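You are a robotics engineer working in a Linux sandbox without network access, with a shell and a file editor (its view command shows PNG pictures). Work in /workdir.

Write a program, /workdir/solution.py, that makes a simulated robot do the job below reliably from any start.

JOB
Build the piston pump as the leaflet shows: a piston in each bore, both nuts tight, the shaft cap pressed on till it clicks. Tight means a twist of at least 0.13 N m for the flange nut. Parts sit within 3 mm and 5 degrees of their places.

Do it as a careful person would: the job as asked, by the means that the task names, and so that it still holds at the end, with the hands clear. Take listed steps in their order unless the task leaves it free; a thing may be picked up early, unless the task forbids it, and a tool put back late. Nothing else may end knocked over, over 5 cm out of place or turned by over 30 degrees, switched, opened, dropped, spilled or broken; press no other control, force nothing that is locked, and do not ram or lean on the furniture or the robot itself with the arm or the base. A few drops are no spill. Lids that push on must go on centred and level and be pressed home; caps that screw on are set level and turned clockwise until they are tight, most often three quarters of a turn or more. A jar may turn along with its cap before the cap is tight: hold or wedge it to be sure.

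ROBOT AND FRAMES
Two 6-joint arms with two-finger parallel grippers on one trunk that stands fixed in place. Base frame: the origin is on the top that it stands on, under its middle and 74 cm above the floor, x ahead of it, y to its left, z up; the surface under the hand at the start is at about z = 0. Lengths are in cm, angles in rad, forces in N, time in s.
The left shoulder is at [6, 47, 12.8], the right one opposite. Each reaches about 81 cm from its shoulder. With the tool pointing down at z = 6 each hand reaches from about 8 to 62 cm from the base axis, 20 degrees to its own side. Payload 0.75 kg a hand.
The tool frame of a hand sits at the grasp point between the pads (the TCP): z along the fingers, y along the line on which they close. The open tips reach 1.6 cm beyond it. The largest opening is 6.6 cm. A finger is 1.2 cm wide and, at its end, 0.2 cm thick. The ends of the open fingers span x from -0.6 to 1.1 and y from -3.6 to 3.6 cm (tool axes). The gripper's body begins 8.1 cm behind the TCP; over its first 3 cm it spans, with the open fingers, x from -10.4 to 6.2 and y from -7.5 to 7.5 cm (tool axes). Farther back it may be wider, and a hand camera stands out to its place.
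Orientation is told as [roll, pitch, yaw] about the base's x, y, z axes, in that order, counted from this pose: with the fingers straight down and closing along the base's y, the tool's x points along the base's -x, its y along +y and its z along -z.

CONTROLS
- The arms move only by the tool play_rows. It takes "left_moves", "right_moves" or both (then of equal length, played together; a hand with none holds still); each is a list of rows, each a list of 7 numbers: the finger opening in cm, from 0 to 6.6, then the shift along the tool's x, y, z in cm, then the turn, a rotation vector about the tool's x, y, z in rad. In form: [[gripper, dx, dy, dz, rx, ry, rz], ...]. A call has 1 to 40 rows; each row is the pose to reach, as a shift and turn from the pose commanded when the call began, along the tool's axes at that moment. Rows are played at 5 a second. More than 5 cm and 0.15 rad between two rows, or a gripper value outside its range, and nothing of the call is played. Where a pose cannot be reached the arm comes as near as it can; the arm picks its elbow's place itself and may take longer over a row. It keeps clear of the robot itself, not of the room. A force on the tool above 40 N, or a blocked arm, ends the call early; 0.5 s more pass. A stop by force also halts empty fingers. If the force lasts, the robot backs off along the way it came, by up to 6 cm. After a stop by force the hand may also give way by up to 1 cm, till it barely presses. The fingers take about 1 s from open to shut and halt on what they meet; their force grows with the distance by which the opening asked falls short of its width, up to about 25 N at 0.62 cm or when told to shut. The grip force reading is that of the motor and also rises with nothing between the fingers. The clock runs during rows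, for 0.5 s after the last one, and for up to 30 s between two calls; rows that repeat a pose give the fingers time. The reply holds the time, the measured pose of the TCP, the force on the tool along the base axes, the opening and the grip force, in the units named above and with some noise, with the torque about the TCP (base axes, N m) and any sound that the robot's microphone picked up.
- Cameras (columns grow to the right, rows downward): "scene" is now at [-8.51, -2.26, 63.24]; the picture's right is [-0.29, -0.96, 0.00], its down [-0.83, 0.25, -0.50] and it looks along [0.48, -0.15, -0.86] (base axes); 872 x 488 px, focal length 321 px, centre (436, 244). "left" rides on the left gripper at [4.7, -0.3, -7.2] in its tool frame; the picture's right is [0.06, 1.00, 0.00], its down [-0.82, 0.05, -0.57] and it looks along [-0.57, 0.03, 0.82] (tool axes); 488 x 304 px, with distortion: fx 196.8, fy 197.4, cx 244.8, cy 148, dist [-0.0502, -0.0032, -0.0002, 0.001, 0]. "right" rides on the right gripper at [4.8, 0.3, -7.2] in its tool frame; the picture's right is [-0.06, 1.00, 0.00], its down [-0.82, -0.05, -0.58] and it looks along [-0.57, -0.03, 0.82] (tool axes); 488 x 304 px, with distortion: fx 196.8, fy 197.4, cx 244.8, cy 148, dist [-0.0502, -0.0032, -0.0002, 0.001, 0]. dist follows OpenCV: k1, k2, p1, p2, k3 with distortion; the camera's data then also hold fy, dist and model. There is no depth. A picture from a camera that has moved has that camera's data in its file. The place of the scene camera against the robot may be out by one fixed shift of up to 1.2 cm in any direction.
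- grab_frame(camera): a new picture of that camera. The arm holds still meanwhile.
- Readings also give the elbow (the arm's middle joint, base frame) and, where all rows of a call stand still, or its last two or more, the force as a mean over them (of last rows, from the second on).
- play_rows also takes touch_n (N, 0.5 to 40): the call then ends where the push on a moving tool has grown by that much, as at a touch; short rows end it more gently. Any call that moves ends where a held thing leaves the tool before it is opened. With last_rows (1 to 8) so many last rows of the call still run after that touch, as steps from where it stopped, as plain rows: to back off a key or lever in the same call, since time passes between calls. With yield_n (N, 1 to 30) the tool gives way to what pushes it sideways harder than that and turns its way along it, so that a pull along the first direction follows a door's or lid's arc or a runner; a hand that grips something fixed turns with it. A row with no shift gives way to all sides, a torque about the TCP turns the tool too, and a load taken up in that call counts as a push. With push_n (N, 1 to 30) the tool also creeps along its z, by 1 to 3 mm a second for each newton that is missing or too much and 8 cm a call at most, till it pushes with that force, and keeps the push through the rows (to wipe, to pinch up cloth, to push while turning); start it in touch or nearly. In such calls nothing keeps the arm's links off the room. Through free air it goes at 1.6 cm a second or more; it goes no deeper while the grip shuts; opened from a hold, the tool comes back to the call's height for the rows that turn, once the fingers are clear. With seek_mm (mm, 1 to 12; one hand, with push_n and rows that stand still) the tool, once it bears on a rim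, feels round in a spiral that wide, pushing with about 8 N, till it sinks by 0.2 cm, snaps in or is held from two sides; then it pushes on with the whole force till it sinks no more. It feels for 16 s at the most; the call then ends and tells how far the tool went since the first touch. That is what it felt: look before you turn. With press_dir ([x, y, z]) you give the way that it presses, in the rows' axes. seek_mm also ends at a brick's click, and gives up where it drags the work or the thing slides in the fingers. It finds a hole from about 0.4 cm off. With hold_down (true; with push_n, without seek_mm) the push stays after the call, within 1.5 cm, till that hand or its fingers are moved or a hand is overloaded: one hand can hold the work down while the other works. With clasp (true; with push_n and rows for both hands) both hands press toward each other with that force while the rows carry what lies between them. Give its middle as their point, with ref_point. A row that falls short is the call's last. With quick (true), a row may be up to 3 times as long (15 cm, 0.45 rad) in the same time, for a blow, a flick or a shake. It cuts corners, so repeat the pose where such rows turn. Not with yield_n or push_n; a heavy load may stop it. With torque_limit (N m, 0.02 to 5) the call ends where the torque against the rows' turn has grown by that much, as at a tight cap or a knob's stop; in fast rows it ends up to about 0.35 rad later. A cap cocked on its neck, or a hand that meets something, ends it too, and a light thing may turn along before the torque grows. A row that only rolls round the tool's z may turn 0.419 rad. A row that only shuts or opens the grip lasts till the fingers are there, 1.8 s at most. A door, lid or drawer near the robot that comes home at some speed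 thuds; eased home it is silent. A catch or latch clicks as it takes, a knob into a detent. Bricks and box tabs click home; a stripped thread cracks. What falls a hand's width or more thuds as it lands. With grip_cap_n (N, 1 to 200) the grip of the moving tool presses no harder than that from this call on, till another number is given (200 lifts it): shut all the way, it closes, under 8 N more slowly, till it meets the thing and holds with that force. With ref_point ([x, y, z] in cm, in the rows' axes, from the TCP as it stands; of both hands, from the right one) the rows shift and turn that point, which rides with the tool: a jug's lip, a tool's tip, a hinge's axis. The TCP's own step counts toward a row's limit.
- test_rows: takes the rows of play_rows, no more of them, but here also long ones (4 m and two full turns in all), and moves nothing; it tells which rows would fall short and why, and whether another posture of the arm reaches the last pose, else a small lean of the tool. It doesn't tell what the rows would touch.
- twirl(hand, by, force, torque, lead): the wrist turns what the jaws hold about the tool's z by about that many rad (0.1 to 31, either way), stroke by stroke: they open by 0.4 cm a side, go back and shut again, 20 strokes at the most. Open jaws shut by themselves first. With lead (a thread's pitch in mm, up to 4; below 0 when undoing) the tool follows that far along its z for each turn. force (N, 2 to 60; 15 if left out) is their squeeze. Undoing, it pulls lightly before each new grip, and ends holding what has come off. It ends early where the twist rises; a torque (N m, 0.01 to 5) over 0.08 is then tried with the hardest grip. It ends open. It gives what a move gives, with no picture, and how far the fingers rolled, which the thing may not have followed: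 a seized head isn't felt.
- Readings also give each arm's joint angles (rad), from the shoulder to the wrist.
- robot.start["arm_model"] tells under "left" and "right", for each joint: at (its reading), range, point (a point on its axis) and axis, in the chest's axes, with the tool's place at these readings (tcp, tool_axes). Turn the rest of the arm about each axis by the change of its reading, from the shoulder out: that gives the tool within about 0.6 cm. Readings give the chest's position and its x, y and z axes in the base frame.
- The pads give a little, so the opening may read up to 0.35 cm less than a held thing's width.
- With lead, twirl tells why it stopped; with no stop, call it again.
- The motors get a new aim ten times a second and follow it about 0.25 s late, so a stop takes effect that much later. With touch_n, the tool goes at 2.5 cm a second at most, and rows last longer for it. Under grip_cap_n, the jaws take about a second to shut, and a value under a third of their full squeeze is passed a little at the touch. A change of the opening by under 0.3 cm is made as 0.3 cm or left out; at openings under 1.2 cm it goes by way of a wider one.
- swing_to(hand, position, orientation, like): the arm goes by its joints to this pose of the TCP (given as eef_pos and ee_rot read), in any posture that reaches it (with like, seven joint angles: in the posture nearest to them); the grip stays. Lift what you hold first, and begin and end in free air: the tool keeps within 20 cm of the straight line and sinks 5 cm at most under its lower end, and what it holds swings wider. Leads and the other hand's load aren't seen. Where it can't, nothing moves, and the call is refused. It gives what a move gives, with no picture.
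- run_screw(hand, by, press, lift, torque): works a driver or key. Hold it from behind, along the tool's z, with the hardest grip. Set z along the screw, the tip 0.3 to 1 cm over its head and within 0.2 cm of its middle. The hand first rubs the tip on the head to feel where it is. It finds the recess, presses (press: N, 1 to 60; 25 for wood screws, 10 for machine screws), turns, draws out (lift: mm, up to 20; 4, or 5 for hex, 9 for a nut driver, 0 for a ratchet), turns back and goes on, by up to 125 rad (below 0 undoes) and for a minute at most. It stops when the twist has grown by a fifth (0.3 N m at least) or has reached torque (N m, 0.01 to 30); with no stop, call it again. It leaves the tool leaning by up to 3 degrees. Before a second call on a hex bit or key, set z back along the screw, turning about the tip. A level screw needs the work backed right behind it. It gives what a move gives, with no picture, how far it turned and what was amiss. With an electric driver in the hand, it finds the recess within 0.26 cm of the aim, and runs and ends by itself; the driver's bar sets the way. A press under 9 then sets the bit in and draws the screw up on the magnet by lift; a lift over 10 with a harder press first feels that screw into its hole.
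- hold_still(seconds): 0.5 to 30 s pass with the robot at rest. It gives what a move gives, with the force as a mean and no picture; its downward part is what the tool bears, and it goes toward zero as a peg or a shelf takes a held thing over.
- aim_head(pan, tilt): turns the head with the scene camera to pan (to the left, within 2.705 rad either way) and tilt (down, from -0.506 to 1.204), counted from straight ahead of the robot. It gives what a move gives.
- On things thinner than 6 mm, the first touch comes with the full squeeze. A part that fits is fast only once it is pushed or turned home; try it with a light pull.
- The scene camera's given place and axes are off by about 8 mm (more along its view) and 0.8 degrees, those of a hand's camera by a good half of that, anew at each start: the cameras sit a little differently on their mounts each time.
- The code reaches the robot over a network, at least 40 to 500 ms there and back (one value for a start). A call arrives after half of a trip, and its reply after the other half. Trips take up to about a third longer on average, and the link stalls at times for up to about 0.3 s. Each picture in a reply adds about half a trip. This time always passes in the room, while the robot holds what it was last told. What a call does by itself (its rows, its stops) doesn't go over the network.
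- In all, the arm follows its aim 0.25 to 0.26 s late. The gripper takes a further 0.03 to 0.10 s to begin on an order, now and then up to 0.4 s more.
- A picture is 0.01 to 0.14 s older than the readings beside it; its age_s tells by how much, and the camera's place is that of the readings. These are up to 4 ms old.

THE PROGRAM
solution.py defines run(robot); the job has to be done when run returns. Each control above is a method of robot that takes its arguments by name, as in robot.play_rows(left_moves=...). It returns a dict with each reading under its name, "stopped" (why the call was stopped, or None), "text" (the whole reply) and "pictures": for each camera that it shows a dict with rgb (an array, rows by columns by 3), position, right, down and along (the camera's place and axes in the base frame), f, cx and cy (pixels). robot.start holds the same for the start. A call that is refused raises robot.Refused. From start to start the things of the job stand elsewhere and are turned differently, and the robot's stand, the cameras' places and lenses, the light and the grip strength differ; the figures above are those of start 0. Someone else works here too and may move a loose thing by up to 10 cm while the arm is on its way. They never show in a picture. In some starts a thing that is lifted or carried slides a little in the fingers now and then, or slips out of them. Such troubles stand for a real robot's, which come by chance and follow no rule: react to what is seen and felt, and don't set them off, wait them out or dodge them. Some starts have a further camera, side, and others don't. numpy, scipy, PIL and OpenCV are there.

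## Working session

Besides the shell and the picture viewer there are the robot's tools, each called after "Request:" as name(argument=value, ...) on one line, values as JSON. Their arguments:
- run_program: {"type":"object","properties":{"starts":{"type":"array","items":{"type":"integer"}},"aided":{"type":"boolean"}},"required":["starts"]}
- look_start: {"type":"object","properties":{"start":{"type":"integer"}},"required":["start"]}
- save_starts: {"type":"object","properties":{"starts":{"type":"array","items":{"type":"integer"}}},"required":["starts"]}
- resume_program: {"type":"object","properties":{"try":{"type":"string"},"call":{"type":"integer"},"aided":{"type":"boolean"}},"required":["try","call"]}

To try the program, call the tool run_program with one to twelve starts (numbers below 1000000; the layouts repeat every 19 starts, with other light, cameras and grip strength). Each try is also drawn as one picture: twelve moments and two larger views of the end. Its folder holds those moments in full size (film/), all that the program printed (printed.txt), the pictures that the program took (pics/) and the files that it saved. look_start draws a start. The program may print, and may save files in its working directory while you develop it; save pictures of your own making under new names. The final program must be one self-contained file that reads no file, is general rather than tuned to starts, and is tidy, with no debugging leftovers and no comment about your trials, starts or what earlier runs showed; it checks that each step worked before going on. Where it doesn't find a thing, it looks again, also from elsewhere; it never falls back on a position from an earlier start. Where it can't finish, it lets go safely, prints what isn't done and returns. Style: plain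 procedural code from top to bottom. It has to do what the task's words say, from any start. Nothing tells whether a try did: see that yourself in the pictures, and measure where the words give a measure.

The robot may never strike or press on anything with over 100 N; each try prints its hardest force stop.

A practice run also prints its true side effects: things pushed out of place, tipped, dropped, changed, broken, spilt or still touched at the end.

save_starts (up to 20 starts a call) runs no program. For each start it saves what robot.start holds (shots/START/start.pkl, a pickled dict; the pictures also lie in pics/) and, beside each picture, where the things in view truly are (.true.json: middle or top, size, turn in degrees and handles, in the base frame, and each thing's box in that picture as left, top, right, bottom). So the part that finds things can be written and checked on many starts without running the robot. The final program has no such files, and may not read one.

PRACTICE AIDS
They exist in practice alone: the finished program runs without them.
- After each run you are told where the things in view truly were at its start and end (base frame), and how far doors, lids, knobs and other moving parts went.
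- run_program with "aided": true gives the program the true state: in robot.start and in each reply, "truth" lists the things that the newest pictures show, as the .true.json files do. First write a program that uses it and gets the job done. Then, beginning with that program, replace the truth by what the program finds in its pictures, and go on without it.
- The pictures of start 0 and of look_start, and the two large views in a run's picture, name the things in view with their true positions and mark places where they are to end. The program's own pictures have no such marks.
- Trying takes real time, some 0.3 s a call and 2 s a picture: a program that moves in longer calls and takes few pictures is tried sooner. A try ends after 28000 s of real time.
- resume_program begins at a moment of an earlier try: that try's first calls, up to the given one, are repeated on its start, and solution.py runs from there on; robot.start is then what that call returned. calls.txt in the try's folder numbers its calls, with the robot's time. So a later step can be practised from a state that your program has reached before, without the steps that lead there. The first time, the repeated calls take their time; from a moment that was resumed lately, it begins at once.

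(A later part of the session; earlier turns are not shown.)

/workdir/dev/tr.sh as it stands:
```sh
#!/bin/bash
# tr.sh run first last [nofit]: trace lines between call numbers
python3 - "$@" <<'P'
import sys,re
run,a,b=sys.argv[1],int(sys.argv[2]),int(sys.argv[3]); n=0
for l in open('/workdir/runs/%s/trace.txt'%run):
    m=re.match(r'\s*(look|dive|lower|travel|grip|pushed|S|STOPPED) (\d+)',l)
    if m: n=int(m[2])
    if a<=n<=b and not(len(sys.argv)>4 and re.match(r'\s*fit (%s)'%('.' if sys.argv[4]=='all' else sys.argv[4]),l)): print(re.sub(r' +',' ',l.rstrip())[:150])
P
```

```bash
cd /workdir/dev; cat /tmp/a6.py; cat /tmp/a7.py; cat src/b_arm.py | sed -n 1,311p
```

```text
import glob,re,sys
for f in sorted(glob.glob('/workdir/runs/0[78]*_start*/trace.txt')):
    L=open(f).read().split('\n')
    ks=[k for k,l in enumerate(L) if l.startswith('PUT bearing barrel')]
    for k in ks[:1]:
        tilt=[l for l in L[:k] if l.startswith('TAKE')][-1].split()
        shaftfits=0; dives=[]; lows=[]; res=''
        for j,l in enumerate(L[k+1:k+120]):
            if 'fit shaft ' in l and 'rack' not in l and not lows: shaftfits+=1
            m=re.match(r'\s*dive \d+ \[(.*?)\]',l)
            if m and not lows: dives.append([float(x) for x in m[1].split()])
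            m=re.match(r'\s*lower \d+ \[(.*?)\] lag \[(.*?)\] \[(.*)\]',l)
            if m: lows.append(([float(x) for x in m[1].split()],[float(x) for x in m[2].split()],float(m[3].split(',')[2])))
            if 'pushed' in l:
                rest=L[k+1+j:k+1+j+14]
                nxt=[x.split()[0] for x in rest if re.match(r'\s*(grip|slide)',x)]
                res=(nxt[0] if nxt else '?')+' '+' '.join(l.split()[2:4]); break
        print(f.split('/')[3].ljust(13),tilt[2][0],tilt[4],'sf',shaftfits,'lineup',dives[-2] if len(dives)>1 else None,'entry',dives[-1] if dives else None,'n',len(lows),'maxlag',max([x[1][2] for x in lows],default=0),'fwd',max([x[1][0] for x in lows],default=0),res)
import glob,re,sys
for f in sorted(glob.glob('/workdir/runs/0[78]*_start*/trace.txt')):
    L=open(f).read().split('\n')
    ks=[k for k,l in enumerate(L) if l.startswith('PUT bearing barrel')]
    for k in ks[:1]:
        tilt=[l for l in L[:k] if l.startswith('TAKE')][-1].split()
        dives=[]; lows=[]; res=''; holds=[]
        for j,l in enumerate(L[k+1:k+120]):
            m=re.match(r'\s*dive \d+ \[(.*?)\]',l)
            if m and not lows: dives.append([float(x) for x in m[1].split()])
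            m=re.match(r'\s*lower \d+ \[(.*?)\] lag \[(.*?)\] \[(.*)\]',l)
            if m: lows.append(([float(x) for x in m[1].split()],[float(x) for x in m[2].split()],float(m[3].split(',')[2])))
            if 'pushed' in l:
                rest=L[k+1+j:k+1+j+14]
                fits=[x for x in rest[:8] if 'fit bearing' in x]
                res=re.sub(r' +',' ',max(fits,key=lambda x:float(x.split()[2][:4])))[13:]; break
        if lows:
            h0=0.5+dives[-1][2]/10; h1=max(0,h0-0.8)+lows[0][1][2]/10
            print(f.split('/')[3][2:].ljust(11),tilt[4],'%.2f'%(h0-1.1),' '.join('%.2f'%(h1-1.1+x[0][2]-lows[0][0][2]) for x in lows).ljust(42),res)
# ---------------------------------------------------------------- arm geometry

LOWEST = np.array([-2.95, -1.70, 0.10, -2.95, 0.15, -2.92])
HIGHEST = np.array([2.95, 1.17, 3.00, 2.95, 2.15, 2.92])
POINTING_DOWN = np.diag([-1.0, 1.0, -1.0, 1.0])


def about_y(angle):
    cos, sin = np.cos(angle), np.sin(angle)
    return np.array([[cos, 0, sin], [0, 1, 0], [-sin, 0, cos]])


def about_z(angle):
    cos, sin = np.cos(angle), np.sin(angle)
    return np.array([[cos, -sin, 0], [sin, cos, 0], [0, 0, 1]])


def links(hand, q):
    """The tool's pose at these joint angles, with a point on each joint's axis and the axes."""
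    upper = about_z(q[0]) @ about_y(q[1])
    fore = upper @ about_y(q[2]) @ about_z(q[3])
    tool = np.eye(4)
    tool[:3, :3] = fore @ about_y(q[4]) @ about_z(q[5])
    shoulder = ARMS[hand]['shoulder']
    elbow = shoulder + upper @ (6, 0, 30)
    wrist = elbow + 30 * fore[:, 2]
    tool[:3, 3] = wrist + 20 * tool[:3, 2]
    return (tool, np.array([shoulder, shoulder, elbow, wrist, wrist, wrist]),
            np.array([(0, 0, 1), upper[:, 1], upper[:, 1], fore[:, 2], fore[:, 1], tool[:3, 2]]))


def joints_for(hand, tool):
    wrist = tool[:3, 3] - 20 * tool[:3, 2] - ARMS[hand]['shoulder']
    upper, crank = np.hypot(6, 30), np.arctan2(6, 30)
    bend = np.arccos(np.clip((wrist @ wrist - upper ** 2 - 900) / (60 * upper), -1, 1))
    waist = np.arctan2(wrist[1], wrist[0])
    rise = np.arctan2(np.hypot(*wrist[:2]), wrist[2]) - np.arctan2(30 * np.sin(bend), upper + 30 * np.cos(bend))
    rest = (about_z(waist) @ about_y(rise + bend)).T @ tool[:3, :3]
    return np.array([waist, rise - crank, bend + crank, np.arctan2(rest[1, 2], rest[0, 2]),
                     np.arccos(np.clip(rest[2, 2], -1, 1)), np.arctan2(rest[2, 1], -rest[2, 0])])


def in_range(q, margin=0.0):
    return bool(np.all(q > LOWEST + margin) and np.all(q < HIGHEST - margin) and q[2] > 0.45 + margin)


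def error_terms(q):
    """How the eight error parameters (six offsets, and the sag of shoulder and elbow) show in the joints."""
    terms = np.eye(6, 8)
    terms[2, 7] = np.sin(q[1] + q[2]) - 0.8
    terms[1, 6] = np.sin(q[1] + 0.2) + 0.6 * terms[2, 7] - 0.4
    return terms


def true_tool(hand, q):
    """Where the tool truly is when the motors read q."""
    arm = ARMS[hand]
    tool = links(hand, q + error_terms(q) @ arm['errors'][:8])[0]
    return frame(arm['errors'][8:11]) @ tool @ frame(arm['errors'][11:14], arm['errors'][14:])


def motor_angles(hand, tool):
    """What the motors must read for the tool to be truly at this pose."""
    errors = ARMS[hand]['errors']
    q = joints_for(hand, frame(-errors[8:11]) @ tool @ inv(frame(errors[11:14], errors[14:])))
    return q - error_terms(q) @ errors[:8]


def tool_pose(position, heading, tilt=0.0):
    """The tool at a position, its camera looking along the heading, its fingers tilted that way from straight down."""
    return upright(*position, heading) @ frame(rotation=(0, -tilt, 0)) @ POINTING_DOWN


def bearing_from(hand, point):
    shoulder = ARMS[hand]['shoulder']
    return np.arctan2(point[1] - shoulder[1], point[0] - shoulder[0])


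def range_from(hand, point):
    return norm(point[:2] - ARMS[hand]['shoulder'][:2])


# ---------------------------------------------------------------- the filter

SLOT = 6
DRIFT = np.array([0.06, 0.06, 0.06, 0.003, 0.003, 0.003])
ARM_DOUBT = np.r_[0.015, 0.015, 0.015, 0.03, 0.03, 0.03, 0.008, 0.008, 0.6, 0.6, 0.6, DRIFT]
MOUNT_DOUBT = (0.3, 0.3, 0.55, 0.006, 0.006, 0.006)
MOUNTS = {'left': frame((4.76, -0.28, -7.15), (-0.4898, -0.4619, 1.4594)),
          'right': frame((4.76, 0.29, -7.15), (-0.4686, -0.4981, 1.5740))}


def new_slot(size):
    used = len(STATE['cov'])
    STATE['cov'] = np.pad(STATE['cov'], (0, size))
    return slice(used, used + size)


def forget(slot, doubt):
    STATE['cov'][slot, :] = 0
    STATE['cov'][:, slot] = 0
    STATE['cov'][slot, slot] = np.diag(np.square(doubt))


def about(pose, doubt):
    """A doubt that is given in a frame which is placed relative to a body."""
    return adjoint(pose) * doubt


def loosen(name, doubt):
    slot, spread = BODIES[name]['slot'], np.diag(doubt) if np.ndim(doubt) == 1 else doubt
    STATE['cov'][slot, slot] += spread @ spread.T


def place_body(name, parent, pose, doubt):
    """Enters a body, or enters it anew, at a pose relative to its parent: another body, a hand or the room (None)."""
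    slot = BODIES[name]['slot'] if name in BODIES else STATE['spare'].pop() if STATE['spare'] else new_slot(SLOT)
    BODIES[name] = {'parent': parent, 'pose': pose, 'slot': slot}
    forget(slot, doubt)


def pose_of(name):
    if name is None:
        return np.eye(4)
    if name in ARMS:
        return true_tool(name, ARMS[name]['q'])
    return pose_of(BODIES[name]['parent']) @ BODIES[name]['pose']


def sensitivity(name):
    """How a body's pose in the room changes with the filter's state."""
    if name is None:
        return np.zeros((6, len(STATE['cov'])))
    if name in BODIES:
        result = sensitivity(BODIES[name]['parent'])
        result[:, BODIES[name]['slot']] += adjoint(pose_of(name))
        return result
    arm = ARMS[name]
    terms = error_terms(arm['q'])
    _, points, axes = links(name, arm['q'] + terms @ arm['errors'][:8])
    result = sensitivity(None)
    result[:, arm['slot']] = np.c_[np.c_[np.cross(points, axes), axes].T @ terms, np.eye(6, 3), adjoint(pose_of(name))]
    return result


def relative(name, other):
    """A body's pose as seen from another, how that changes with the state, and its covariance."""
    pose = pose_of(name)
    change = adjoint(inv(pose)) @ (sensitivity(name) - sensitivity(other))
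    return inv(pose_of(other)) @ pose, change, change @ STATE['cov'] @ change.T + 1e-9 * np.eye(6)


def take_in(name, other, pose, cov):
    """Updates the filter with a better pose and covariance of one body relative to another."""
    _, change, prior = relative(name, other)
    gain = STATE['cov'] @ change.T @ inv(prior)
    for _ in range(3):
        step = gain @ twist(inv(pose_of(name)) @ pose_of(other) @ pose)
        for arm in ARMS.values():
            arm['errors'] = arm['errors'] + step[arm['slot']]
        for body in BODIES.values():
            body['pose'] = body['pose'] @ frame(step[body['slot']][:3], step[body['slot']][3:])
    result = STATE['cov'] - gain @ (prior - cov) @ gain.T
    STATE['cov'] = (result + result.T) / 2


def let_drift(hand, keep):
    """The part of an arm's error that its model does not explain fades and is renewed as the arm moves."""
    arm = ARMS[hand]
    slot = slice(arm['slot'].stop - SLOT, arm['slot'].stop)
    arm['errors'][-SLOT:] *= keep
    STATE['cov'][slot, :] *= keep
    STATE['cov'][:, slot] *= keep
    STATE['cov'][slot, slot] += np.diag((1 - keep ** 2) * DRIFT ** 2)


def read_tool(reply, hand):
    turn = Rotation.from_euler('xyz', reply[hand + '_ee_rot']).as_rotvec()
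    return frame(reply[hand + '_eef_pos'], turn) @ POINTING_DOWN


def note(reply):
    for hand, arm in ARMS.items():
        q = joints_for(hand, read_tool(reply, hand))
        let_drift(hand, np.exp(-0.002 - norm(q - arm['q']) / 0.5))
        arm['q'], arm['width'] = q, reply[hand + '_width']
    sounds = reply['text'].partition('heard:')[2]
    STATE['clicks'] += 'click' in sounds or 'snap' in sounds
    return reply


def begin(robot):
    start = robot.start
    BODIES.clear()
    STATE.update(robot=robot, cov=np.zeros((0, 0)), spare=[], clicks=0, busy=None, last_seen={}, leads=[], aimed=None,
                 shunned=[], stock={'barrel', 'housing', *(part for parts in RACKS.values() for part in parts)})
    for hand in HANDS:
        arm = ARMS[hand] = {'shoulder': np.round(np.add(start['chest position'], start['arm_model'][hand]['point'][1]), 1),
                            'errors': np.zeros(len(ARM_DOUBT)), 'slot': new_slot(len(ARM_DOUBT)), 'trims': {},
                            'width': start[hand + '_width'], 'opening': OPEN, 'held': None, 'in step': False}
        tool = read_tool(start, hand)
        arm['q'] = arm['command'] = joints_for(hand, tool)
        arm['camera shift'] = start['pictures'][hand]['position'] - (tool @ MOUNTS[hand])[:3, 3]
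        forget(arm['slot'], ARM_DOUBT)
        place_body(hand + ' camera', hand, MOUNTS[hand], MOUNT_DOUBT)
        place_body(hand + ' fingers', hand, np.eye(4), np.full(6, 1e-4))


# ---------------------------------------------------------------- moving

OPEN = 6.6
# How far a command has to lead its joint to lower or to raise the angle, and how that grows with the arm's reach.
LEAD = np.array([[-4, -32, -14, -4, -5, -4], [4, -2, 1, 4, 6, 4]]) / 1000
LEAD_PER_CM = np.array([[0, -0.85, 0, 0, 0, 0], [0, -0.4, 0, 0, 0, 0]]) / 1000
ROWS_PER_CALL = 28


def rows_through(hand, commands, openings):
    """Pairs of opening and joint command, with steps that are too long for a row split up."""
    steps, last = [], ARMS[hand]['command']
    for opening, q in zip(openings, commands):
        change = twist(inv(links(hand, last)[0]) @ links(hand, q)[0])
        longest_turn = 0.4 if np.array_equal(q[:5], last[:5]) else 0.135
        count = 1 + int(max(norm(change[:3]) / 4.5, norm(change[3:]) / longest_turn))
        steps += [(opening, between) for between in np.linspace(last, q, count + 1)[1:]]
        last = q
    return steps


def has_let_slip(hand):
    arm = ARMS[hand]
    return arm['held'] and arm['width'] < part_of(arm['held']).width - 0.7


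def send(hand, commands, openings=(), **options):
    """Plays joint commands as rows. The first rows may have openings of their own; the others have the arm's."""
    arm = ARMS[hand]
    steps = rows_through(hand, commands, [*openings] + [arm['opening']] * len(commands))
    while True:
        batch, steps = steps[:ROWS_PER_CALL], steps[ROWS_PER_CALL:]
        back = inv(links(hand, arm['command'])[0])
        rows = [[float(opening), *twist(back @ links(hand, q)[0]).tolist()] for opening, q in batch]
        reply = note(STATE['robot'].play_rows(**{hand + '_moves': rows}, **options))
        arm['command'] = arm['q'] if reply['stopped'] else batch[-1][1]
        arm['in step'] &= not reply['stopped'] and 'out of reach' not in reply['text']
        if has_let_slip(hand):
            raise Mishap(arm['held'])
        if reply['stopped'] or not steps:
            return reply


def leads(hand, q):
    """The leads that lower, hold and raise each joint's angle in this posture."""
    lower, higher = LEAD + LEAD_PER_CM * (range_from(hand, links(hand, q)[1][3]) - 35)
    return np.array([lower, (lower + higher) / 2, higher])


def follow(hand, path, trim=0.0, **options):
    """Runs through joint angles, with each command leading its joint by what friction takes in that direction."""
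    rest, way, commands = ARMS[hand]['q'], np.ones(6, int), []
    for q in path:
        going = np.abs(q - rest) > 0.0008
        way, rest = np.where(going, 2 * (q > rest), way), np.where(going, q, rest)
        commands.append(q + leads(hand, q)[way, np.arange(6)] + trim)
    return send(hand, commands, **options)


def timed(hand, path, speed):
    """Resamples a dense joint path into rows of at most that many cm, easing in and out."""
    tools = [links(hand, q)[0] for q in path]
    steps = np.array([twist(inv(a) @ b) for a, b in zip(tools, tools[1:])])
    lengths = np.maximum(norm(steps[:, :3], axis=1) / speed, norm(steps[:, 3:], axis=1) / 0.095)
    along = np.r_[0, np.cumsum(lengths + 1e-9)]
    count = int(np.ceil(along[-1] + min(1.4, along[-1] * 0.7)))
    pace = np.minimum(1, 0.45 * np.minimum(np.arange(count) + 1, np.arange(count, 0, -1)))
    marks = np.cumsum(pace) / pace.sum() * along[-1]
    return np.array([np.interp(marks, along, column) for column in np.transpose(path)]).T


def straight(hand, first, last):
    """Joint angles along a straight line between two true poses of the tool."""
    change = twist(inv(first) @ last)
    count = 2 + int(max(norm(change[:3]), norm(change[3:]) * 15))
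    return [motor_angles(hand, first @ frame(change[:3] * k, change[3:] * k)) for k in np.linspace(0, 1, count)]


def slide(hand, tool, speed=2.0):
    return follow(hand, timed(hand, straight(hand, pose_of(hand), tool), speed))


def set_grip(hand, opening):
    ARMS[hand]['opening'] = opening
    return send(hand, [ARMS[hand]['command']] * 2)


def get_in_step(hand):
    """Rows count from the commanded pose, which is known only roughly after a stop. A swing sets it exactly."""
    arm = ARMS[hand]
    if arm['in step']:
        return
    q = np.clip(arm['q'], LOWEST, HIGHEST) - (0, 0.02, 0, 0, 0, 0)
    goal = links(hand, q)[0] @ POINTING_DOWN
    try:
        reply = note(STATE['robot'].swing_to(
            hand=hand, position=goal[:3, 3].tolist(), like=np.insert(q, 2, 0).tolist(),
            orientation=Rotation.from_matrix(goal[:3, :3]).as_euler('xyz').tolist()))
    except STATE['robot'].Refused:
        return
    arm['command'], arm['in step'] = arm['q'] if reply['stopped'] else q, not reply['stopped']
```

```bash
cd /workdir/dev; python3 /tmp/a7.py | cut -c1-140; python3 /tmp/a6.py | cut -c1-150
```

```text
2_start100  0.30 -0.15 -0.44 -0.42 -0.61 -0.66 -0.94 -1.12        0.79/0.99 [ 0.01 0. 0.01 0. -0.03 0. ]
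2_start101  0.30 -0.15 -0.53 -0.66 -0.68 -0.87 -1.01 -1.46        0.66/0.85 [-0.13 -0.01 0.09 -0. 0.14 -0. ]
2_start106  0.00 -0.24 -0.51 -0.67 -0.81 -1.23                    0.68/1.00 [ 0. -0.01 0. -0. -0. -0. ]
2_start110  0.00 -0.26 -0.54 -0.83 -1.09                          0.65/1.00 [ 0.01 -0. 0.48 0. 0.01 0. ]
2_start111  0.00 -0.32 -0.65 -0.66 -0.85 -1.32                    0.69/1.00 [-0. -0.01 0. -0.01 -0. 0. ]
2_start112  0.00 -0.26 -0.59 -0.62 -1.04 -1.19                    0.69/1.00 [ 0.01 -0. 0.01 0. -0. 0. ]
2_start113  0.15 -0.17 -0.40 -0.60 -0.61 -0.79 -0.83 -0.95 -1.12  0.74/0.98 [-0.02 0. 0.16 -0. -0. 0. ]
2_start95   0.00 -0.18 -0.59 -0.59 -0.60 -0.96 -1.09              0.69/1.00 [-0.01 -0. 0. 0.01 0.01 -0. ]
2_start96   0.30 -0.37 -0.37 -0.57 -0.92 -1.12                    0.78/0.98 [ 0.01 -0. 0. -0. -0.01 0. ]
2_start99   0.00 -0.33 -0.74 -0.72 -1.17                          0.71/1.00 [0. 0. 0.01 0. 0. 0. ]
4_start102  0.00 -0.32 -0.58 -0.59 -0.66 -0.79 -1.10              0.60/1.00 [ 0. -0.02 0.02 -0.01 0.03 -0. ]
4_start103  0.30 -0.21 -0.40 -0.40 -0.86 -1.04 -1.23              0.74/0.99 [ 0. 0.01 0.25 0. 0.01 -0. ]
4_start107  0.00 -0.23 -0.61 -0.64 -1.00 -1.25                    0.70/1.00 [-0. -0. -0. 0. 0. 0.]
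4_start108  0.00 -0.28 -0.41 -0.66 -0.84 -1.30                    0.76/1.00 [ 0. -0. 0. -0. -0. 0.]
4_start109  0.00 -0.21 -0.58 -0.82 -1.09                          0.76/0.99 [-0. -0.02 0.55 -0.01 -0. 0. ]
4_start76   0.00 -0.33 -0.69 -1.17                                0.67/1.00 [-0.01 -0.01 0. 0. 0.01 0. ]
4_start87   0.00 -0.23 -0.43 -0.83 -1.08                          0.63/0.99 [-0.01 0. -0.01 -0. -0.01 0. ]
4_start91   0.00 -0.16 -0.45 -0.56 -0.57 -0.67 -0.96 -1.10        0.68/0.99 [ 0. 0. 0. 0.01 -0. -0. ]
4_start92   0.00 -0.19 -0.41 -0.55 -0.90 -1.25                    0.84/0.99 [ 0.01 0. 0.69 -0. 0. 0.03]
4_start97   0.00 -0.29 -0.40 -0.63 -1.03 -1.25                    0.65/0.94 [ 0. -0.01 0. -0.01 -0.01 -0. ]
4_start98   0.00 -0.28 -0.52 -0.86 -0.97 -0.99 -1.04 -1.06        0.77/0.99 [ 0.03 -0.23 0.4 -0.23 -0.02 -0. ]
5_start114  0.00 -0.21 -0.52 -0.53 -0.87 -1.35                    0.73/0.94 [-0.01 0.02 0.9 0. 0.01 0.02]
5_start115  0.30 -0.35 -0.45 -0.55 -1.16                          0.86/0.99 [ 0.01 0. 0.01 0. -0.01 0. ]
5_start116  0.00 -0.25 -0.57 -0.66 -1.44                          0.78/0.95 [ 0. -0. 0. -0. -0.01 0. ]
5_start117  0.00 -0.27 -0.53 -0.62 -0.85 -1.42                    0.70/0.96 [ 0. -0.01 0. -0. -0. -0. ]
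5_start118  0.00 -0.29 -0.56 -0.72 -1.27                          0.74/1.00 [ 0.01 0.01 0.5 0. -0. 0. ]
5_start119  0.30 -0.40 -0.49 -0.61 -0.63 -0.67 -0.73 -1.05 -1.31  0.82/0.99 [ 0.05 0.01 0.13 0. -0.07 0. ]
5_start120  0.30 0.00 -0.09 -0.65 -0.70 -0.77 -0.96 -1.09        0.59/1.00 [ 0.03 -0. 0.14 -0.01 -0.11 0.01]
5_start121  0.00 -0.20 -0.52 -0.67 -0.71 -0.75 -0.94 -1.42        0.71/0.85 [ 0.04 0.01 0.21 0.01 -0.05 0.01]
5_start122  0.30 -0.22 -0.40 -0.66 -0.67 -0.85 -1.38              0.79/0.85 [-0. -0. -0.01 -0.01 0. -0. ]
5_start123  0.00 -0.40 -0.52 -0.72 -0.81 -1.04 -1.31              0.69/0.97 [ 0.05 -0.07 0.25 -0.04 -0.04 0.01]
5_start124  0.30 -0.18 -0.36 -0.55 -0.70 -0.93 -1.07              0.80/0.96 [-0.03 0. 0.48 -0. 0.01 -0. ]
5_start125  0.00 -0.16 -0.46 -0.62 -0.63 -0.73 -0.85 -1.26        0.73/0.97 [ 0.01 -0.01 0.07 -0.02 -0.02 0. ]
6_start126  0.00 -0.28 -0.40 -0.71 -0.93 -1.46                    0.76/0.85 [-0. 0. -0.01 0. 0.01 -0. ]
6_start127  0.00 -0.32 -0.50 -1.15                                0.73/1.00 [ 0.01 -0.01 0.44 -0. -0.01 0. ]
6_start128  0.00 -0.32 -0.48 -0.71 -0.75 -0.81 -1.30              0.75/0.99 [ 0. -0. -0. -0. -0. -0.]
6_start129  0.00 -0.20 -0.41 -0.50 -0.66 -0.94 -1.40              0.69/0.96 [-0. 0.02 0.09 -0.01 -0.01 0. ]
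6_start130  0.00 -0.24 -0.46 -0.52 -0.86 -1.35                    0.74/0.97 [-0. 0.01 -0.01 0. -0. -0. ]
6_start131  0.00 -0.24 -0.48 -0.75 -0.85 -0.88 -0.95 -1.08        0.86/0.99 [ 0.13 -0.01 0.1 -0.02 -0.16 0.02]
6_start132  0.15 -0.25 -0.43 -0.43 -0.61 -0.95 -1.17              0.80/1.00 [-0. 0. -0. 0. 0. 0.]
6_start133  0.00 -0.30 -0.54 -0.53 -0.92 -1.30                    0.70/0.99 [ 0.01 -0.01 0.66 -0.01 -0.02 0. ]
6_start137  0.00 -0.44 -0.45 -0.66 -1.23                          0.67/0.99 [ 0.05 0.02 0.64 0.02 -0.05 -0.01]
6_start77   0.30 -0.11 -0.14 -0.53 -0.54 -0.74 -1.22              0.78/1.00 [ 0.04 0. 0.03 -0. -0.05 -0. ]
6_start93   0.00 -0.22 -0.61 -0.78 -0.76 -1.14                    0.66/0.99 [-0.02 -0.01 0.1 -0.01 0.01 0. ]
0_start120  0.30 -0.17 -0.37 -0.67 -0.70 -0.93 -1.14              0.62/1.00 [-0.01 -0.02 0.05 -0.02 0.01 -0. ]
0_start121  0.00 -0.05 -0.44 -0.45 -0.46 -0.51 -0.84 -0.89 -1.78  0.48/0.64 [ 0.13 0.05 1.74 0.18 -0.44 -0.03]
0_start124  0.30 -0.07 -0.46 -0.46 -0.58 -0.94 -1.13              0.62/1.00 [ 0.15 0.04 0.56 0.01 -0.33 0.01]
0_start131  0.00 -0.30 -0.58 -0.59 -1.05 -1.47                    0.82/0.88 [ 0.05 -0. 0.12 0.01 -0.03 -0.01]
072_start100  r 0.30 sf 2 lineup [0.3, 0.1, -0.1] entry [1.2, 1.5, 4.5] n 6 maxlag 21.5 fwd 4.5 grip left -0.02
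072_start101  r 0.30 sf 2 lineup [0.4, 0.4, 1.0] entry [0.6, -0.1, 4.5] n 6 maxlag 15.9 fwd 4.1 grip left -0.36
072_start106  r 0.00 sf 0 lineup [-0.6, -0.4, -0.5] entry [0.3, 0.8, 3.6] n 4 maxlag 10.6 fwd 3.1 grip left -0.13
072_start110  r 0.00 sf 1 lineup [-0.3, 0.1, 0.0] entry [-0.2, 0.2, 3.4] n 3 maxlag 6.6 fwd 2.2 grip left -0.01
072_start111  r 0.00 sf 1 lineup [0.2, -0.2, 0.2] entry [0.9, 0.5, 2.8] n 4 maxlag 11.9 fwd 2.1 grip left -0.22
072_start112  r 0.00 sf 0 lineup [0.3, 0.5, 0.3] entry [0.0, -0.2, 3.4] n 4 maxlag 9.1 fwd 2.6 grip left -0.10
072_start113  l 0.15 sf 2 lineup [-0.5, -0.5, 0.2] entry [-0.2, -1.0, 4.3] n 7 maxlag 23.7 fwd 5.3 grip left -0.02
072_start95   r 0.00 sf 0 lineup [-0.4, -0.1, 1.4] entry [0.6, 0.7, 4.2] n 5 maxlag 15.1 fwd 2.9 grip left -0.00
072_start96   r 0.30 sf 2 lineup [0.5, 0.2, -0.4] entry [2.1, -0.3, 2.3] n 4 maxlag 14.3 fwd 4.5 grip left -0.03
072_start99   l 0.00 sf 0 lineup [0.7, 0.6, 0.2] entry [0.2, -0.5, 2.7] n 3 maxlag 8.0 fwd 1.7 grip left -0.07
074_start102  r 0.00 sf 0 lineup [0.2, -0.3, 0.3] entry [0.9, 1.2, 2.8] n 5 maxlag 18.4 fwd 3.9 grip left -0.01
074_start103  r 0.30 sf 2 lineup [-0.6, 0.1, 0.1] entry [0.9, 0.3, 3.9] n 5 maxlag 14.6 fwd 4.4 grip left -0.12
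074_start107  r 0.00 sf 0 lineup [-0.1, -0.8, 0.1] entry [1.0, -0.3, 3.7] n 4 maxlag 8.2 fwd 3.4 grip left -0.16
074_start108  r 0.00 sf 1 lineup [-0.2, -0.1, -0.3] entry [1.5, 0.8, 3.2] n 4 maxlag 11.1 fwd 3.9 grip left -0.21
074_start109  r 0.00 sf 1 lineup [0.5, -0.9, -0.6] entry [0.2, 0.6, 3.9] n 3 maxlag 6.5 fwd 2.3 grip left 0.02
074_start76   r 0.00 sf 0 lineup [-0.4, 0.2, 1.1] entry [-0.6, -0.3, 2.7] n 2 maxlag 4.1 fwd 1.4 grip left -0.08
074_start87   r 0.00 sf 0 lineup [-0.4, 0.2, -0.0] entry [-0.5, -0.5, 3.7] n 3 maxlag 7.2 fwd 2.1 grip left 0.01
074_start91   r 0.00 sf 0 lineup [0.0, 0.0, 0.5] entry [-0.0, -0.1, 4.4] n 6 maxlag 20.4 fwd 3.5 grip left -0.02
074_start92   r 0.00 sf 1 lineup [0.3, -0.3, 0.3] entry [0.6, -0.3, 4.1] n 4 maxlag 10.7 fwd 2.8 grip left -0.15
074_start97   r 0.00 sf 1 lineup [0.1, 0.2, 0.2] entry [0.4, 0.3, 3.1] n 4 maxlag 9.8 fwd 2.5 grip left -0.16
074_start98   r 0.00 sf 1 lineup [-0.2, -0.1, -0.0] entry [-0.1, 0.2, 3.2] n 6 maxlag 14.7 fwd 2.0 slide left 0.03
075_start114  r 0.00 sf 0 lineup [-0.2, -0.8, 0.6] entry [0.5, 0.0, 3.9] n 4 maxlag 10.6 fwd 2.5 slide left -0.25
075_start115  r 0.30 sf 1 lineup [-0.1, 0.2, 0.2] entry [-0.2, 0.1, 2.5] n 3 maxlag 11.4 fwd 2.9 grip left -0.07
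075_start116  r 0.00 sf 0 lineup [-0.3, -0.4, 0.0] entry [0.2, -0.2, 3.5] n 3 maxlag 7.4 fwd 2.0 grip left -0.34
075_start117  r 0.00 sf 0 lineup [0.3, -0.9, 0.0] entry [0.7, -0.2, 3.3] n 4 maxlag 10.5 fwd 2.6 grip left -0.33
075_start118  l 0.00 sf 0 lineup [-0.4, 0.5, 1.3] entry [-0.7, 0.3, 3.1] n 3 maxlag 6.9 fwd 1.8 grip left -0.18
075_start119  r 0.30 sf 1 lineup [0.5, 0.1, -0.7] entry [1.1, -1.2, 2.0] n 7 maxlag 24.1 fwd 4.4 grip left -0.19
075_start120  r 0.30 sf 1 lineup [0.4, 0.3, -0.5] entry [1.4, 1.1, 6.0] n 6 maxlag 17.3 fwd 5.2 grip left 0.02
075_start121  r 0.00 sf 0 lineup [0.5, 0.7, 0.1] entry [0.2, 0.7, 4.0] n 6 maxlag 17.3 fwd 3.0 grip left -0.33
075_start122  r 0.30 sf 1 lineup [-1.0, -0.6, -0.3] entry [0.2, 0.1, 3.8] n 5 maxlag 15.5 fwd 3.7 grip left -0.28
075_start123  r 0.00 sf 0 lineup [-0.8, -0.4, -0.1] entry [-0.5, 0.2, 2.0] n 5 maxlag 13.9 fwd 3.1 grip left -0.22
075_start124  r 0.30 sf 1 lineup [0.3, -0.2, -0.9] entry [0.4, -0.7, 4.2] n 5 maxlag 16.7 fwd 3.3 grip left 0.03
075_start125  r 0.00 sf 0 lineup [0.1, -0.4, 0.9] entry [0.7, 0.4, 4.4] n 6 maxlag 19.0 fwd 3.8 grip left -0.17
076_start126  r 0.00 sf 0 lineup [0.2, -0.5, -1.4] entry [1.0, 0.0, 3.2] n 4 maxlag 10.1 fwd 2.8 grip left -0.36
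076_start127  r 0.00 sf 0 lineup [-0.3, 0.6, 0.3] entry [0.4, 0.4, 2.8] n 2 maxlag 6.0 fwd 2.4 grip left -0.05
076_start128  r 0.00 sf 0 lineup [0.3, 0.1, -0.8] entry [0.5, -0.1, 2.8] n 5 maxlag 17.0 fwd 3.2 grip left -0.21
076_start129  r 0.00 sf 0 lineup [0.2, 0.4, 1.2] entry [1.4, 0.0, 4.0] n 5 maxlag 15.1 fwd 3.3 grip left -0.31
076_start130  r 0.00 sf 0 lineup [-0.6, -0.2, 1.1] entry [0.9, 0.4, 3.6] n 4 maxlag 11.4 fwd 2.9 grip left -0.25
076_start131  r 0.00 sf 0 lineup [-0.0, 0.4, -0.2] entry [0.2, -0.0, 3.6] n 6 maxlag 16.9 fwd 2.7 grip left -0.00
076_start132  l 0.15 sf 1 lineup [0.2, 0.5, -0.3] entry [0.4, -0.1, 3.5] n 5 maxlag 16.8 fwd 3.5 grip left -0.08
076_start133  r 0.00 sf 0 lineup [-0.7, 0.2, 0.4] entry [0.8, -0.2, 3.0] n 4 maxlag 10.5 fwd 2.7 grip left -0.20
076_start137  l 0.00 sf 0 lineup [-0.2, 0.6, 0.9] entry [1.3, 0.9, 1.6] n 3 maxlag 10.2 fwd 1.9 grip left -0.13
076_start77   r 0.30 sf 1 lineup [-0.2, 0.4, -0.7] entry [1.6, 0.2, 4.9] n 5 maxlag 15.8 fwd 3.7 grip left -0.13
076_start93   r 0.00 sf 0 lineup [-0.1, 0.5, -0.3] entry [0.4, 0.2, 3.8] n 4 maxlag 10.0 fwd 2.8 grip left -0.04
080_start120  r 0.30 sf 1 lineup [0.2, 0.7, 0.9] entry [0.9, 0.2, 4.3] n 5 maxlag 15.1 fwd 5.7 grip left -0.05
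080_start121  r 0.00 sf 0 lineup [0.1, 0.0, -1.4] entry [1.5, -0.7, 5.5] n 7 maxlag 25.2 fwd 4.6 slide left -0.68
080_start124  r 0.30 sf 1 lineup [-0.4, -0.4, 0.1] entry [0.3, -0.6, 5.3] n 5 maxlag 16.1 fwd 4.6 slide left -0.04
080_start131  r 0.00 sf 0 lineup [0.2, 0.4, 1.0] entry [-0.7, 0.2, 3.0] n 4 maxlag 8.6 fwd 2.2 grip left -0.37
```

```bash
cd /workdir/dev; cat redo.py; echo ----; cat redo_r.py; echo ----; cat mk.sh; echo ---; cat lib.py | head -60; ./tr.sh 074_start98 0 9999 all | grep -n -A45 "^PUT bearing" | head -70; ./tr.sh 075_start114 0 9999 all | grep -n -A35 "^PUT bearing" | head -50
```

```text
"""redo.py SRC RUN: replays a whole run's log offline with the code it ran, and saves the state at each look."""
import sys,glob,pickle,types,os
src,run_=sys.argv[1:3]
exec(compile(''.join(open(f).read() for f in sorted(glob.glob('/workdir/dev/%s/*.py'%src))),'src','exec'))
L=pickle.load(open('/workdir/runs/%s/log.pkl'%run_,'rb')); pos=[0]; S={}
class Refused(Exception): pass
def mk(n):
    def f(**kw):
        pos[0]+=1; m,k,r=L[pos[0]]
        assert m==n,(pos,m,n)
        if isinstance(r,str): raise Refused(r)
        return r
    return f
robot=types.SimpleNamespace(start=L[0][2],Refused=Refused,**{n:mk(n) for n in('play_rows','grab_frame','swing_to','hold_still')})
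_look=look
def look(hand):
    v=_look(hand); f=sys._getframe(1); chain=[]
    while f: chain.append((f.f_code.co_name,{k:x for k,x in f.f_locals.items() if k in('name','share','pistons','names')})); f=f.f_back
    S[pos[0]]=(hand,chain[:-1],pickle.dumps((ARMS,BODIES,{k:x for k,x in STATE.items() if k!='robot'})),L[pos[0]][2]['pictures'][hand])
    return v
try: run(robot)
except Exception as e: print('diverged',pos,repr(e))
print(run_,pos,len(L),len(S)); pickle.dump(S,open('/workdir/runs/%s/states.pkl'%run_,'wb'))
----
"""redo.py SRC RUN: replays a whole run's log offline with the code it ran, and saves the state at each look."""
import sys,glob,pickle,types,os
src,run_=sys.argv[1:3]
exec(compile(''.join(open(f).read() for f in sorted(glob.glob('/workdir/dev/%s/*.py'%src))),'src','exec'))
L=pickle.load(open('/workdir/runs/%s/log.pkl'%run_,'rb')); pos=[0]; S={}
class Refused(Exception): pass
def mk(n):
    def f(**kw):
        pos[0]+=1; m,k,r=L[pos[0]]
        assert m==n,(pos,m,n)
        if isinstance(r,str): raise Refused(r)
        return r
    return f
robot=types.SimpleNamespace(start=L[0][2],Refused=Refused,**{n:mk(n) for n in('play_rows','grab_frame','swing_to','hold_still')})
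_look=look
def look(hand):
    v=_look(hand); f=sys._getframe(1); chain=[]
    while f: chain.append((f.f_code.co_name,{k:x for k,x in f.f_locals.items() if k in('name','share','pistons','names')})); f=f.f_back
    S[pos[0]]=(hand,chain[:-1],pickle.dumps((ARMS,BODIES,{k:x for k,x in STATE.items() if k!='robot'})),L[pos[0]][2]['pictures'][hand])
    return v
del STEPS[4:]
clear_hands=lambda:0
try: run(robot)
except Exception as e: print('diverged',pos,repr(e))
print(run_,pos,len(L),len(S)); pickle.dump(S,open('/workdir/runs/%s/states_r.pkl'%run_,'wb'))
----
#!/bin/bash
cd /workdir/dev; cat src/*.py harness.py "$@" > ../solution.py; python3 -m py_compile ../solution.py
---
import glob,pickle,types,sys,time,json
exec(compile(''.join(open(f).read() for f in sorted(glob.glob('/workdir/dev/src/*.py'))),'src','exec'))
np.set_printoptions(precision=3,suppress=True,linewidth=220)
def overlay(view,names,S=3,col=((255,0,255),(0,255,255),(0,255,0),(0,0,255),(255,255,0))):
    im=cv2.resize(np.clip(view['image'],0,255).astype(np.uint8),None,fx=S,fy=S,interpolation=cv2.INTER_CUBIC)[...,::-1].copy()
    for k,n in enumerate(names):
        e,_=visible_edges(view,n)
        for u in project(view,moved(inv(pose_of(view['camera']))@pose_of(n),e[:,:3])): cv2.circle(im,tuple(np.round(((u+.5)*S-.5)*16).astype(int).tolist()),int(5*S+2),col[k%len(col)],-1,cv2.LINE_AA,4)
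    return im
def sheet(ims,cols,f):
    ims=ims+[0*ims[0]]*(-len(ims)%cols); cv2.imwrite(f,np.vstack([np.hstack(ims[k:k+cols]) for k in range(0,len(ims),cols)]))
def reset(start):
    ARMS.clear(); BODIES.clear(); STATE.clear(); begin(types.SimpleNamespace(start=start))
_S={}
def states(run):
    if run not in _S: _S.clear(); _S[run]=pickle.load(open('/workdir/runs/%s/states.pkl'%run,'rb'))
    return _S[run]
def st(run,n):
    hand,chain,blob,pic=states(run)[n]; a,b,s=pickle.loads(blob)
    for D,d in((ARMS,a),(BODIES,b),(STATE,s)): D.clear(); D.update(d)
    STATE.setdefault('leads',[]); return view_of(hand,pic)
def crop(view,im,name,size=300,S=3,z=None):
    p=moved(inv(pose_of(view['camera']))@pose_of(name),np.array([0,0,part_of(name).height/2 if z is None else z])); u=(project(view,p)*S).astype(int)
    im=cv2.copyMakeBorder(im,size,size,size,size,0); u=np.clip(u,0,np.array(im.shape[1::-1])-2*size)+size
    return im[u[1]-size//2:u[1]+size//2,u[0]-size//2:u[0]+size//2].copy()
def label(im,t): cv2.putText(im,t,(3,14),0,0.45,(0,255,255),1); return im
def sup_overlay(view,name,pose,S=6,edges=None):
    e=visible_edges(view,name)[0] if edges is None else edges
    px,nm,_=linearised(view,e,pose); off,cl=nearest_edges(view,px,nm,1.5); w=cl*np.exp(-(off/0.9)**2)
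    im=cv2.resize(np.clip(view['image']*1.25,0,255).astype(np.uint8),None,fx=S,fy=S,interpolation=cv2.INTER_CUBIC)[...,::-1].copy()
    for u,x in zip(px,w): cv2.circle(im,tuple(np.round(((u+.5)*S-.5)*16).astype(int).tolist()),30,(255*(1-x),255*x,255*(1-x)),-1,cv2.LINE_AA,4)
    return im
def ckload(run,tag):
    a,b,s=pickle.loads(pickle.load(open('/workdir/runs/%s/ck.pkl'%run,'rb'))[tag][1])
    for D,d in((ARMS,a),(BODIES,b),(STATE,s)): D.clear(); D.update(d)
789:PUT bearing barrel [ 0. 0. 6.4 -0. -0. -1.8]
790- travel 613 right [29.06 -4.56 21.33] miss [ 0.11 0.02 -0.09] t 1175.2
791- look 614 right
792- hold True [-0.36 0. -1.92 -0. -0. -1.64]
793- dive 615 [0.9 1. 1.2] rot [-2. -0. 2.] n 1 trim [-1. -2. 7. -2. -3. -2.]
794- look 616 right
795- hold True [-0.37 0. -1.92 -0. -0. -1.64]
796- dive 617 [-0.2 -0.7 0.2] rot [ 3. 1. -0.] n 2 trim [-1. -2. 7. -0. -4. -2.]
797- dive 618 [0.6 0. 1.1] rot [-2. 4. -2.] n 3 trim [-1. -2. 8. 0. -4. -2.]
798- dive 619 [-0.2 -0.1 -0. ] rot [ 3. 1. -2.] n 4 trim [-2. -2. 9. 1. -5. -1.]
799- dive 620 [-0.1 0.2 3.2] rot [-6. 6. -0.] n 4 trim [-2. -2. 9. 1. -5. -1.]
800- lower 621 [29.04 -4.6 17.8 ] lag [0.4 0.1 5.6] [2.1, 4.0, 14.5]
801- lower 622 [29.04 -4.56 17.46] lag [1. 0.2 5.6] [4.1, 5.7, 15.1]
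802- lower 623 [29.12 -4.61 17.35] lag [ 1.5 -0.5 8. ] [1.2, 3.3, 16.6]
803- lower 624 [29.02 -4.58 17.33] lag [ 1.9 0.1 10.5] [3.7, 5.4, 19.6]
804- lower 625 [29.09 -4.63 17.28] lag [ 1.9 -0.8 12.6] [-0.3, 2.3, 15.6]
805- lower 626 [29.06 -4.62 17.26] lag [ 2. -0.4 14.7] [0.6, 2.8, 17.8]
806- pushed 626 left 0.03 [ 0.8 -0.2 0.3]
807- look 627 right
808- hold True [-0.59 -0.01 -1.52 -0.19 0.17 -1.64]
809- slide 628 [29.01 -4.66 19.09]
810- look 629 right
811- hold True [-0.59 -0.01 -1.51 -0.18 0.16 -1.64]
812- dive 630 [-0.4 -0.5 -1.5] rot [ 9. -5. 4.] n 5 trim [-1. -3. 8. 1. -5. -2.]
813- dive 631 [-1. -0.4 -2.2] rot [ 5. -3. 3.] n 6 trim [-1. -3. 6. 1. -6. -3.]
814- dive 632 [-0.7 -0.2 -2.1] rot [ 1. 1. -5.] n 7 trim [-1. -2. 3. 1. -3. -1.]
815- dive 633 [-0.1 -0.1 -1.5] rot [ 2. 0. -0.] n 8 trim [-1. -3. 2. 2. -2. -1.]
816- dive 634 [-0.8 0.1 -0.5] rot [-1. -1. 1.] n 8 trim [-1. -3. 2. 2. -2. -1.]
817- lower 635 [29.03 -4.71 17.32] lag [ 1.1 -0. 4.1] [2.1, 1.7, 13.1]
818- lower 636 [29.04 -4.67 17.31] lag [1.6 0.1 8.5] [0.1, 1.3, 16.4]
819- lower 637 [29.06 -4.65 17.3 ] lag [ 2.1 0. 12.8] [1.0, 2.7, 17.5]
820- lower 638 [29.07 -4.59 17.29] lag [ 2.9 0.3 17. ] [0.5, 1.1, 21.5]
821- lower 639 [29.08 -4.56 17.27] lag [ 3.3 0.2 21. ] [-0.7, 0.5, 21.0]
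822- lower 640 [29.13 -4.48 16.89] lag [ 4.3 0.3 21.4] [-1.2, -0.3, 16.2]
823- pushed 640 left -0.03 [ 4.2 0.3 -0.3]
824- look 641 right
825- hold True [-0.54 -0. -0.97 -0.26 0.24 -1.64]
826-!! TEXT right hand out of reach, approached as far as the arm can: row 1 (row 1: the arm can't take that pos
827- grip 642 4.5 -> width 4.49 force 0.0
828- slide 643 [28.86 -4.94 20.11]
829- rests bearing [ 0. 0. 4.52 -0. -0. -0. ]
830-PRESS ['bearing']
831- travel 645 right [29.07 -4.8 21.75] miss [ 0.07 -0.01 -0.03] t 1230.8
832- look 646 right
833- onseat bearing True [-0.22 0.11 4.7 0.01 0. -0.21]
834- dive 647 [-0.3 -0.8 2. ] rot [-3. 2. 2.] n 1 trim [ 2. 5. -0. 1. -0. -0.]
609:PUT bearing barrel [ 0. 0. 6.4 0. 0. -1.5]
610- travel 459 right [23.26 0.05 21.25] miss [ 0.23 0.16 -0.15] t 930.4
611- look 460 right
612- hold True [-0.28 -0.01 -1.87 -0. -0.01 -2.55]
613- dive 461 [0.2 1.5 1. ] rot [-4. 3. 0.] n 1 trim [-4. 4. -3. 1. 4. -3.]
614- look 462 right
615- hold True [-0.28 -0.01 -1.87 -0.01 -0.01 -2.55]
616- dive 463 [ 0.3 -1. -0.5] rot [ 0. -0. -1.] n 2 trim [-2. 3. -2. 1. 4. -2.]
617- dive 464 [ 0.5 -1.2 -0.4] rot [-1. -0. -1.] n 3 trim [-2. 2. -2. 1. 4. -0.]
618- dive 465 [-0.2 -0.8 0.6] rot [ 0. -0. -1.] n 4 trim [-1. 2. -1. 1. 3. 0.]
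619- dive 466 [0.5 0. 3.9] rot [-10. 5. -3.] n 4 trim [-1. 2. -1. 1. 3. 0.]
620- lower 467 [23.28 0.16 17.73] lag [1.7 0. 4.9] [2.6, 7.9, 14.2]
621- lower 468 [23.24 0.1 17.72] lag [2. 0.2 8.6] [1.8, 5.0, 10.0]
622- lower 469 [23.2 0.14 17.38] lag [ 2.3 0.7 10.6] [2.1, 5.3, 16.2]
623- lower 470 [23.23 0.06 16.9 ] lag [2.5 0.6 9.1] [1.6, 7.7, 16.3]
624- pushed 470 left -0.25 [ 0.7 0.2 -2.5]
625- lower 471 [23.23 0.07 16.84] lag [0.1 0. 0.2] [1.0, 5.2, 3.7]
626- look 472 right
627- hold True [-0.25 -0.01 -0.96 0. -0.01 -2.55]
628- slide 473 [23.21 0. 18.4 ]
629- look 474 right
630- hold True [-0.25 -0.01 -0.95 0.02 -0.01 -2.55]
631- dive 475 [ 0.2 -0.1 -1.8] rot [-0. -2. 3.] n 5 trim [-1. 2. -3. 0. 5. -0.]
632- dive 476 [-0.9 -0.2 2.6] rot [-4. 1. 5.] n 6 trim [-1. 5. -4. 0. 5. -2.]
633- dive 477 [ 0.4 -0. -1.3] rot [ 4. -3. -1.] n 7 trim [-0. 3. -2. -0. 4. -1.]
634- dive 478 [0.3 0.2 0.7] rot [-2. -1. 0.] n 7 trim [-0. 3. -2. -0. 4. -1.]
635- lower 479 [23.15 0.01 16.79] lag [0.5 0.5 5.6] [2.5, 9.1, 11.4]
636- lower 480 [23.13 0.08 16.42] lag [1.2 1.1 7.2] [1.6, 3.3, 9.0]
637- lower 481 [23.17 0.03 15.85] lag [1.5 1.1 4.7] [-1.2, 1.7, 10.1]
638- pushed 481 left -0.38 [ 0.7 0.4 -3.8]
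639- lower 482 [23.17 0.02 15.85] lag [-0.1 -0. 0.8] [2.4, 5.1, 4.5]
640- look 483 right
641- hold True [-0.22 -0. 0.01 0.03 -0.01 -2.55]
642- slide 484 [23.13 -0.03 17.42]
643- look 485 right
644- hold True [-0.22 -0. 0.01 0.04 -0.02 -2.55]
--
685:PUT bearing barrel [ 0. 0. 6.4 0. 0. -0.15]
686- travel 516 left [23.24 -0.32 21.21] miss [-0.24 -0.05 -0. ] t 1040.7
687- look 517 left
688- hold True [-0.42 0.03 -1.8 0.14 0.12 1.34]
689- dive 518 [0.1 1.1 0. ] rot [ 1. 1. -3.] n 1 trim [-2. 2. -4. -1. 4. 2.]
690- look 519 left
691- hold True [-0.43 0.03 -1.8 0.14 0.13 1.34]
692- dive 520 [ 0.2 0.8 -0.7] rot [-3. 2. 4.] n 2 trim [-2. 1. -3. -2. 3. -1.]
693- dive 521 [-0.2 0.7 -0.9] rot [-3. 1. 2.] n 3 trim [-2. 1. -3. -2. 2. -2.]
694- dive 522 [ 0.7 0.4 -1.2] rot [2. 3. 4.] n 4 trim [-2. 1. -4. -3. 5. -3.]
695- dive 523 [-0.7 0.3 1. ] rot [-1. -0. -2.] n 5 trim [-3. 1. -4. -3. 4. -3.]
696- dive 524 [0.5 0.2 0.3] rot [ 6. 2. -5.] n 5 trim [-3. 1. -4. -3. 4. -3.]
697- lower 525 [23.27 -0.31 17.66] lag [ 2.6 -0.5 5.3] [1.8, -3.4, 13.9]
```

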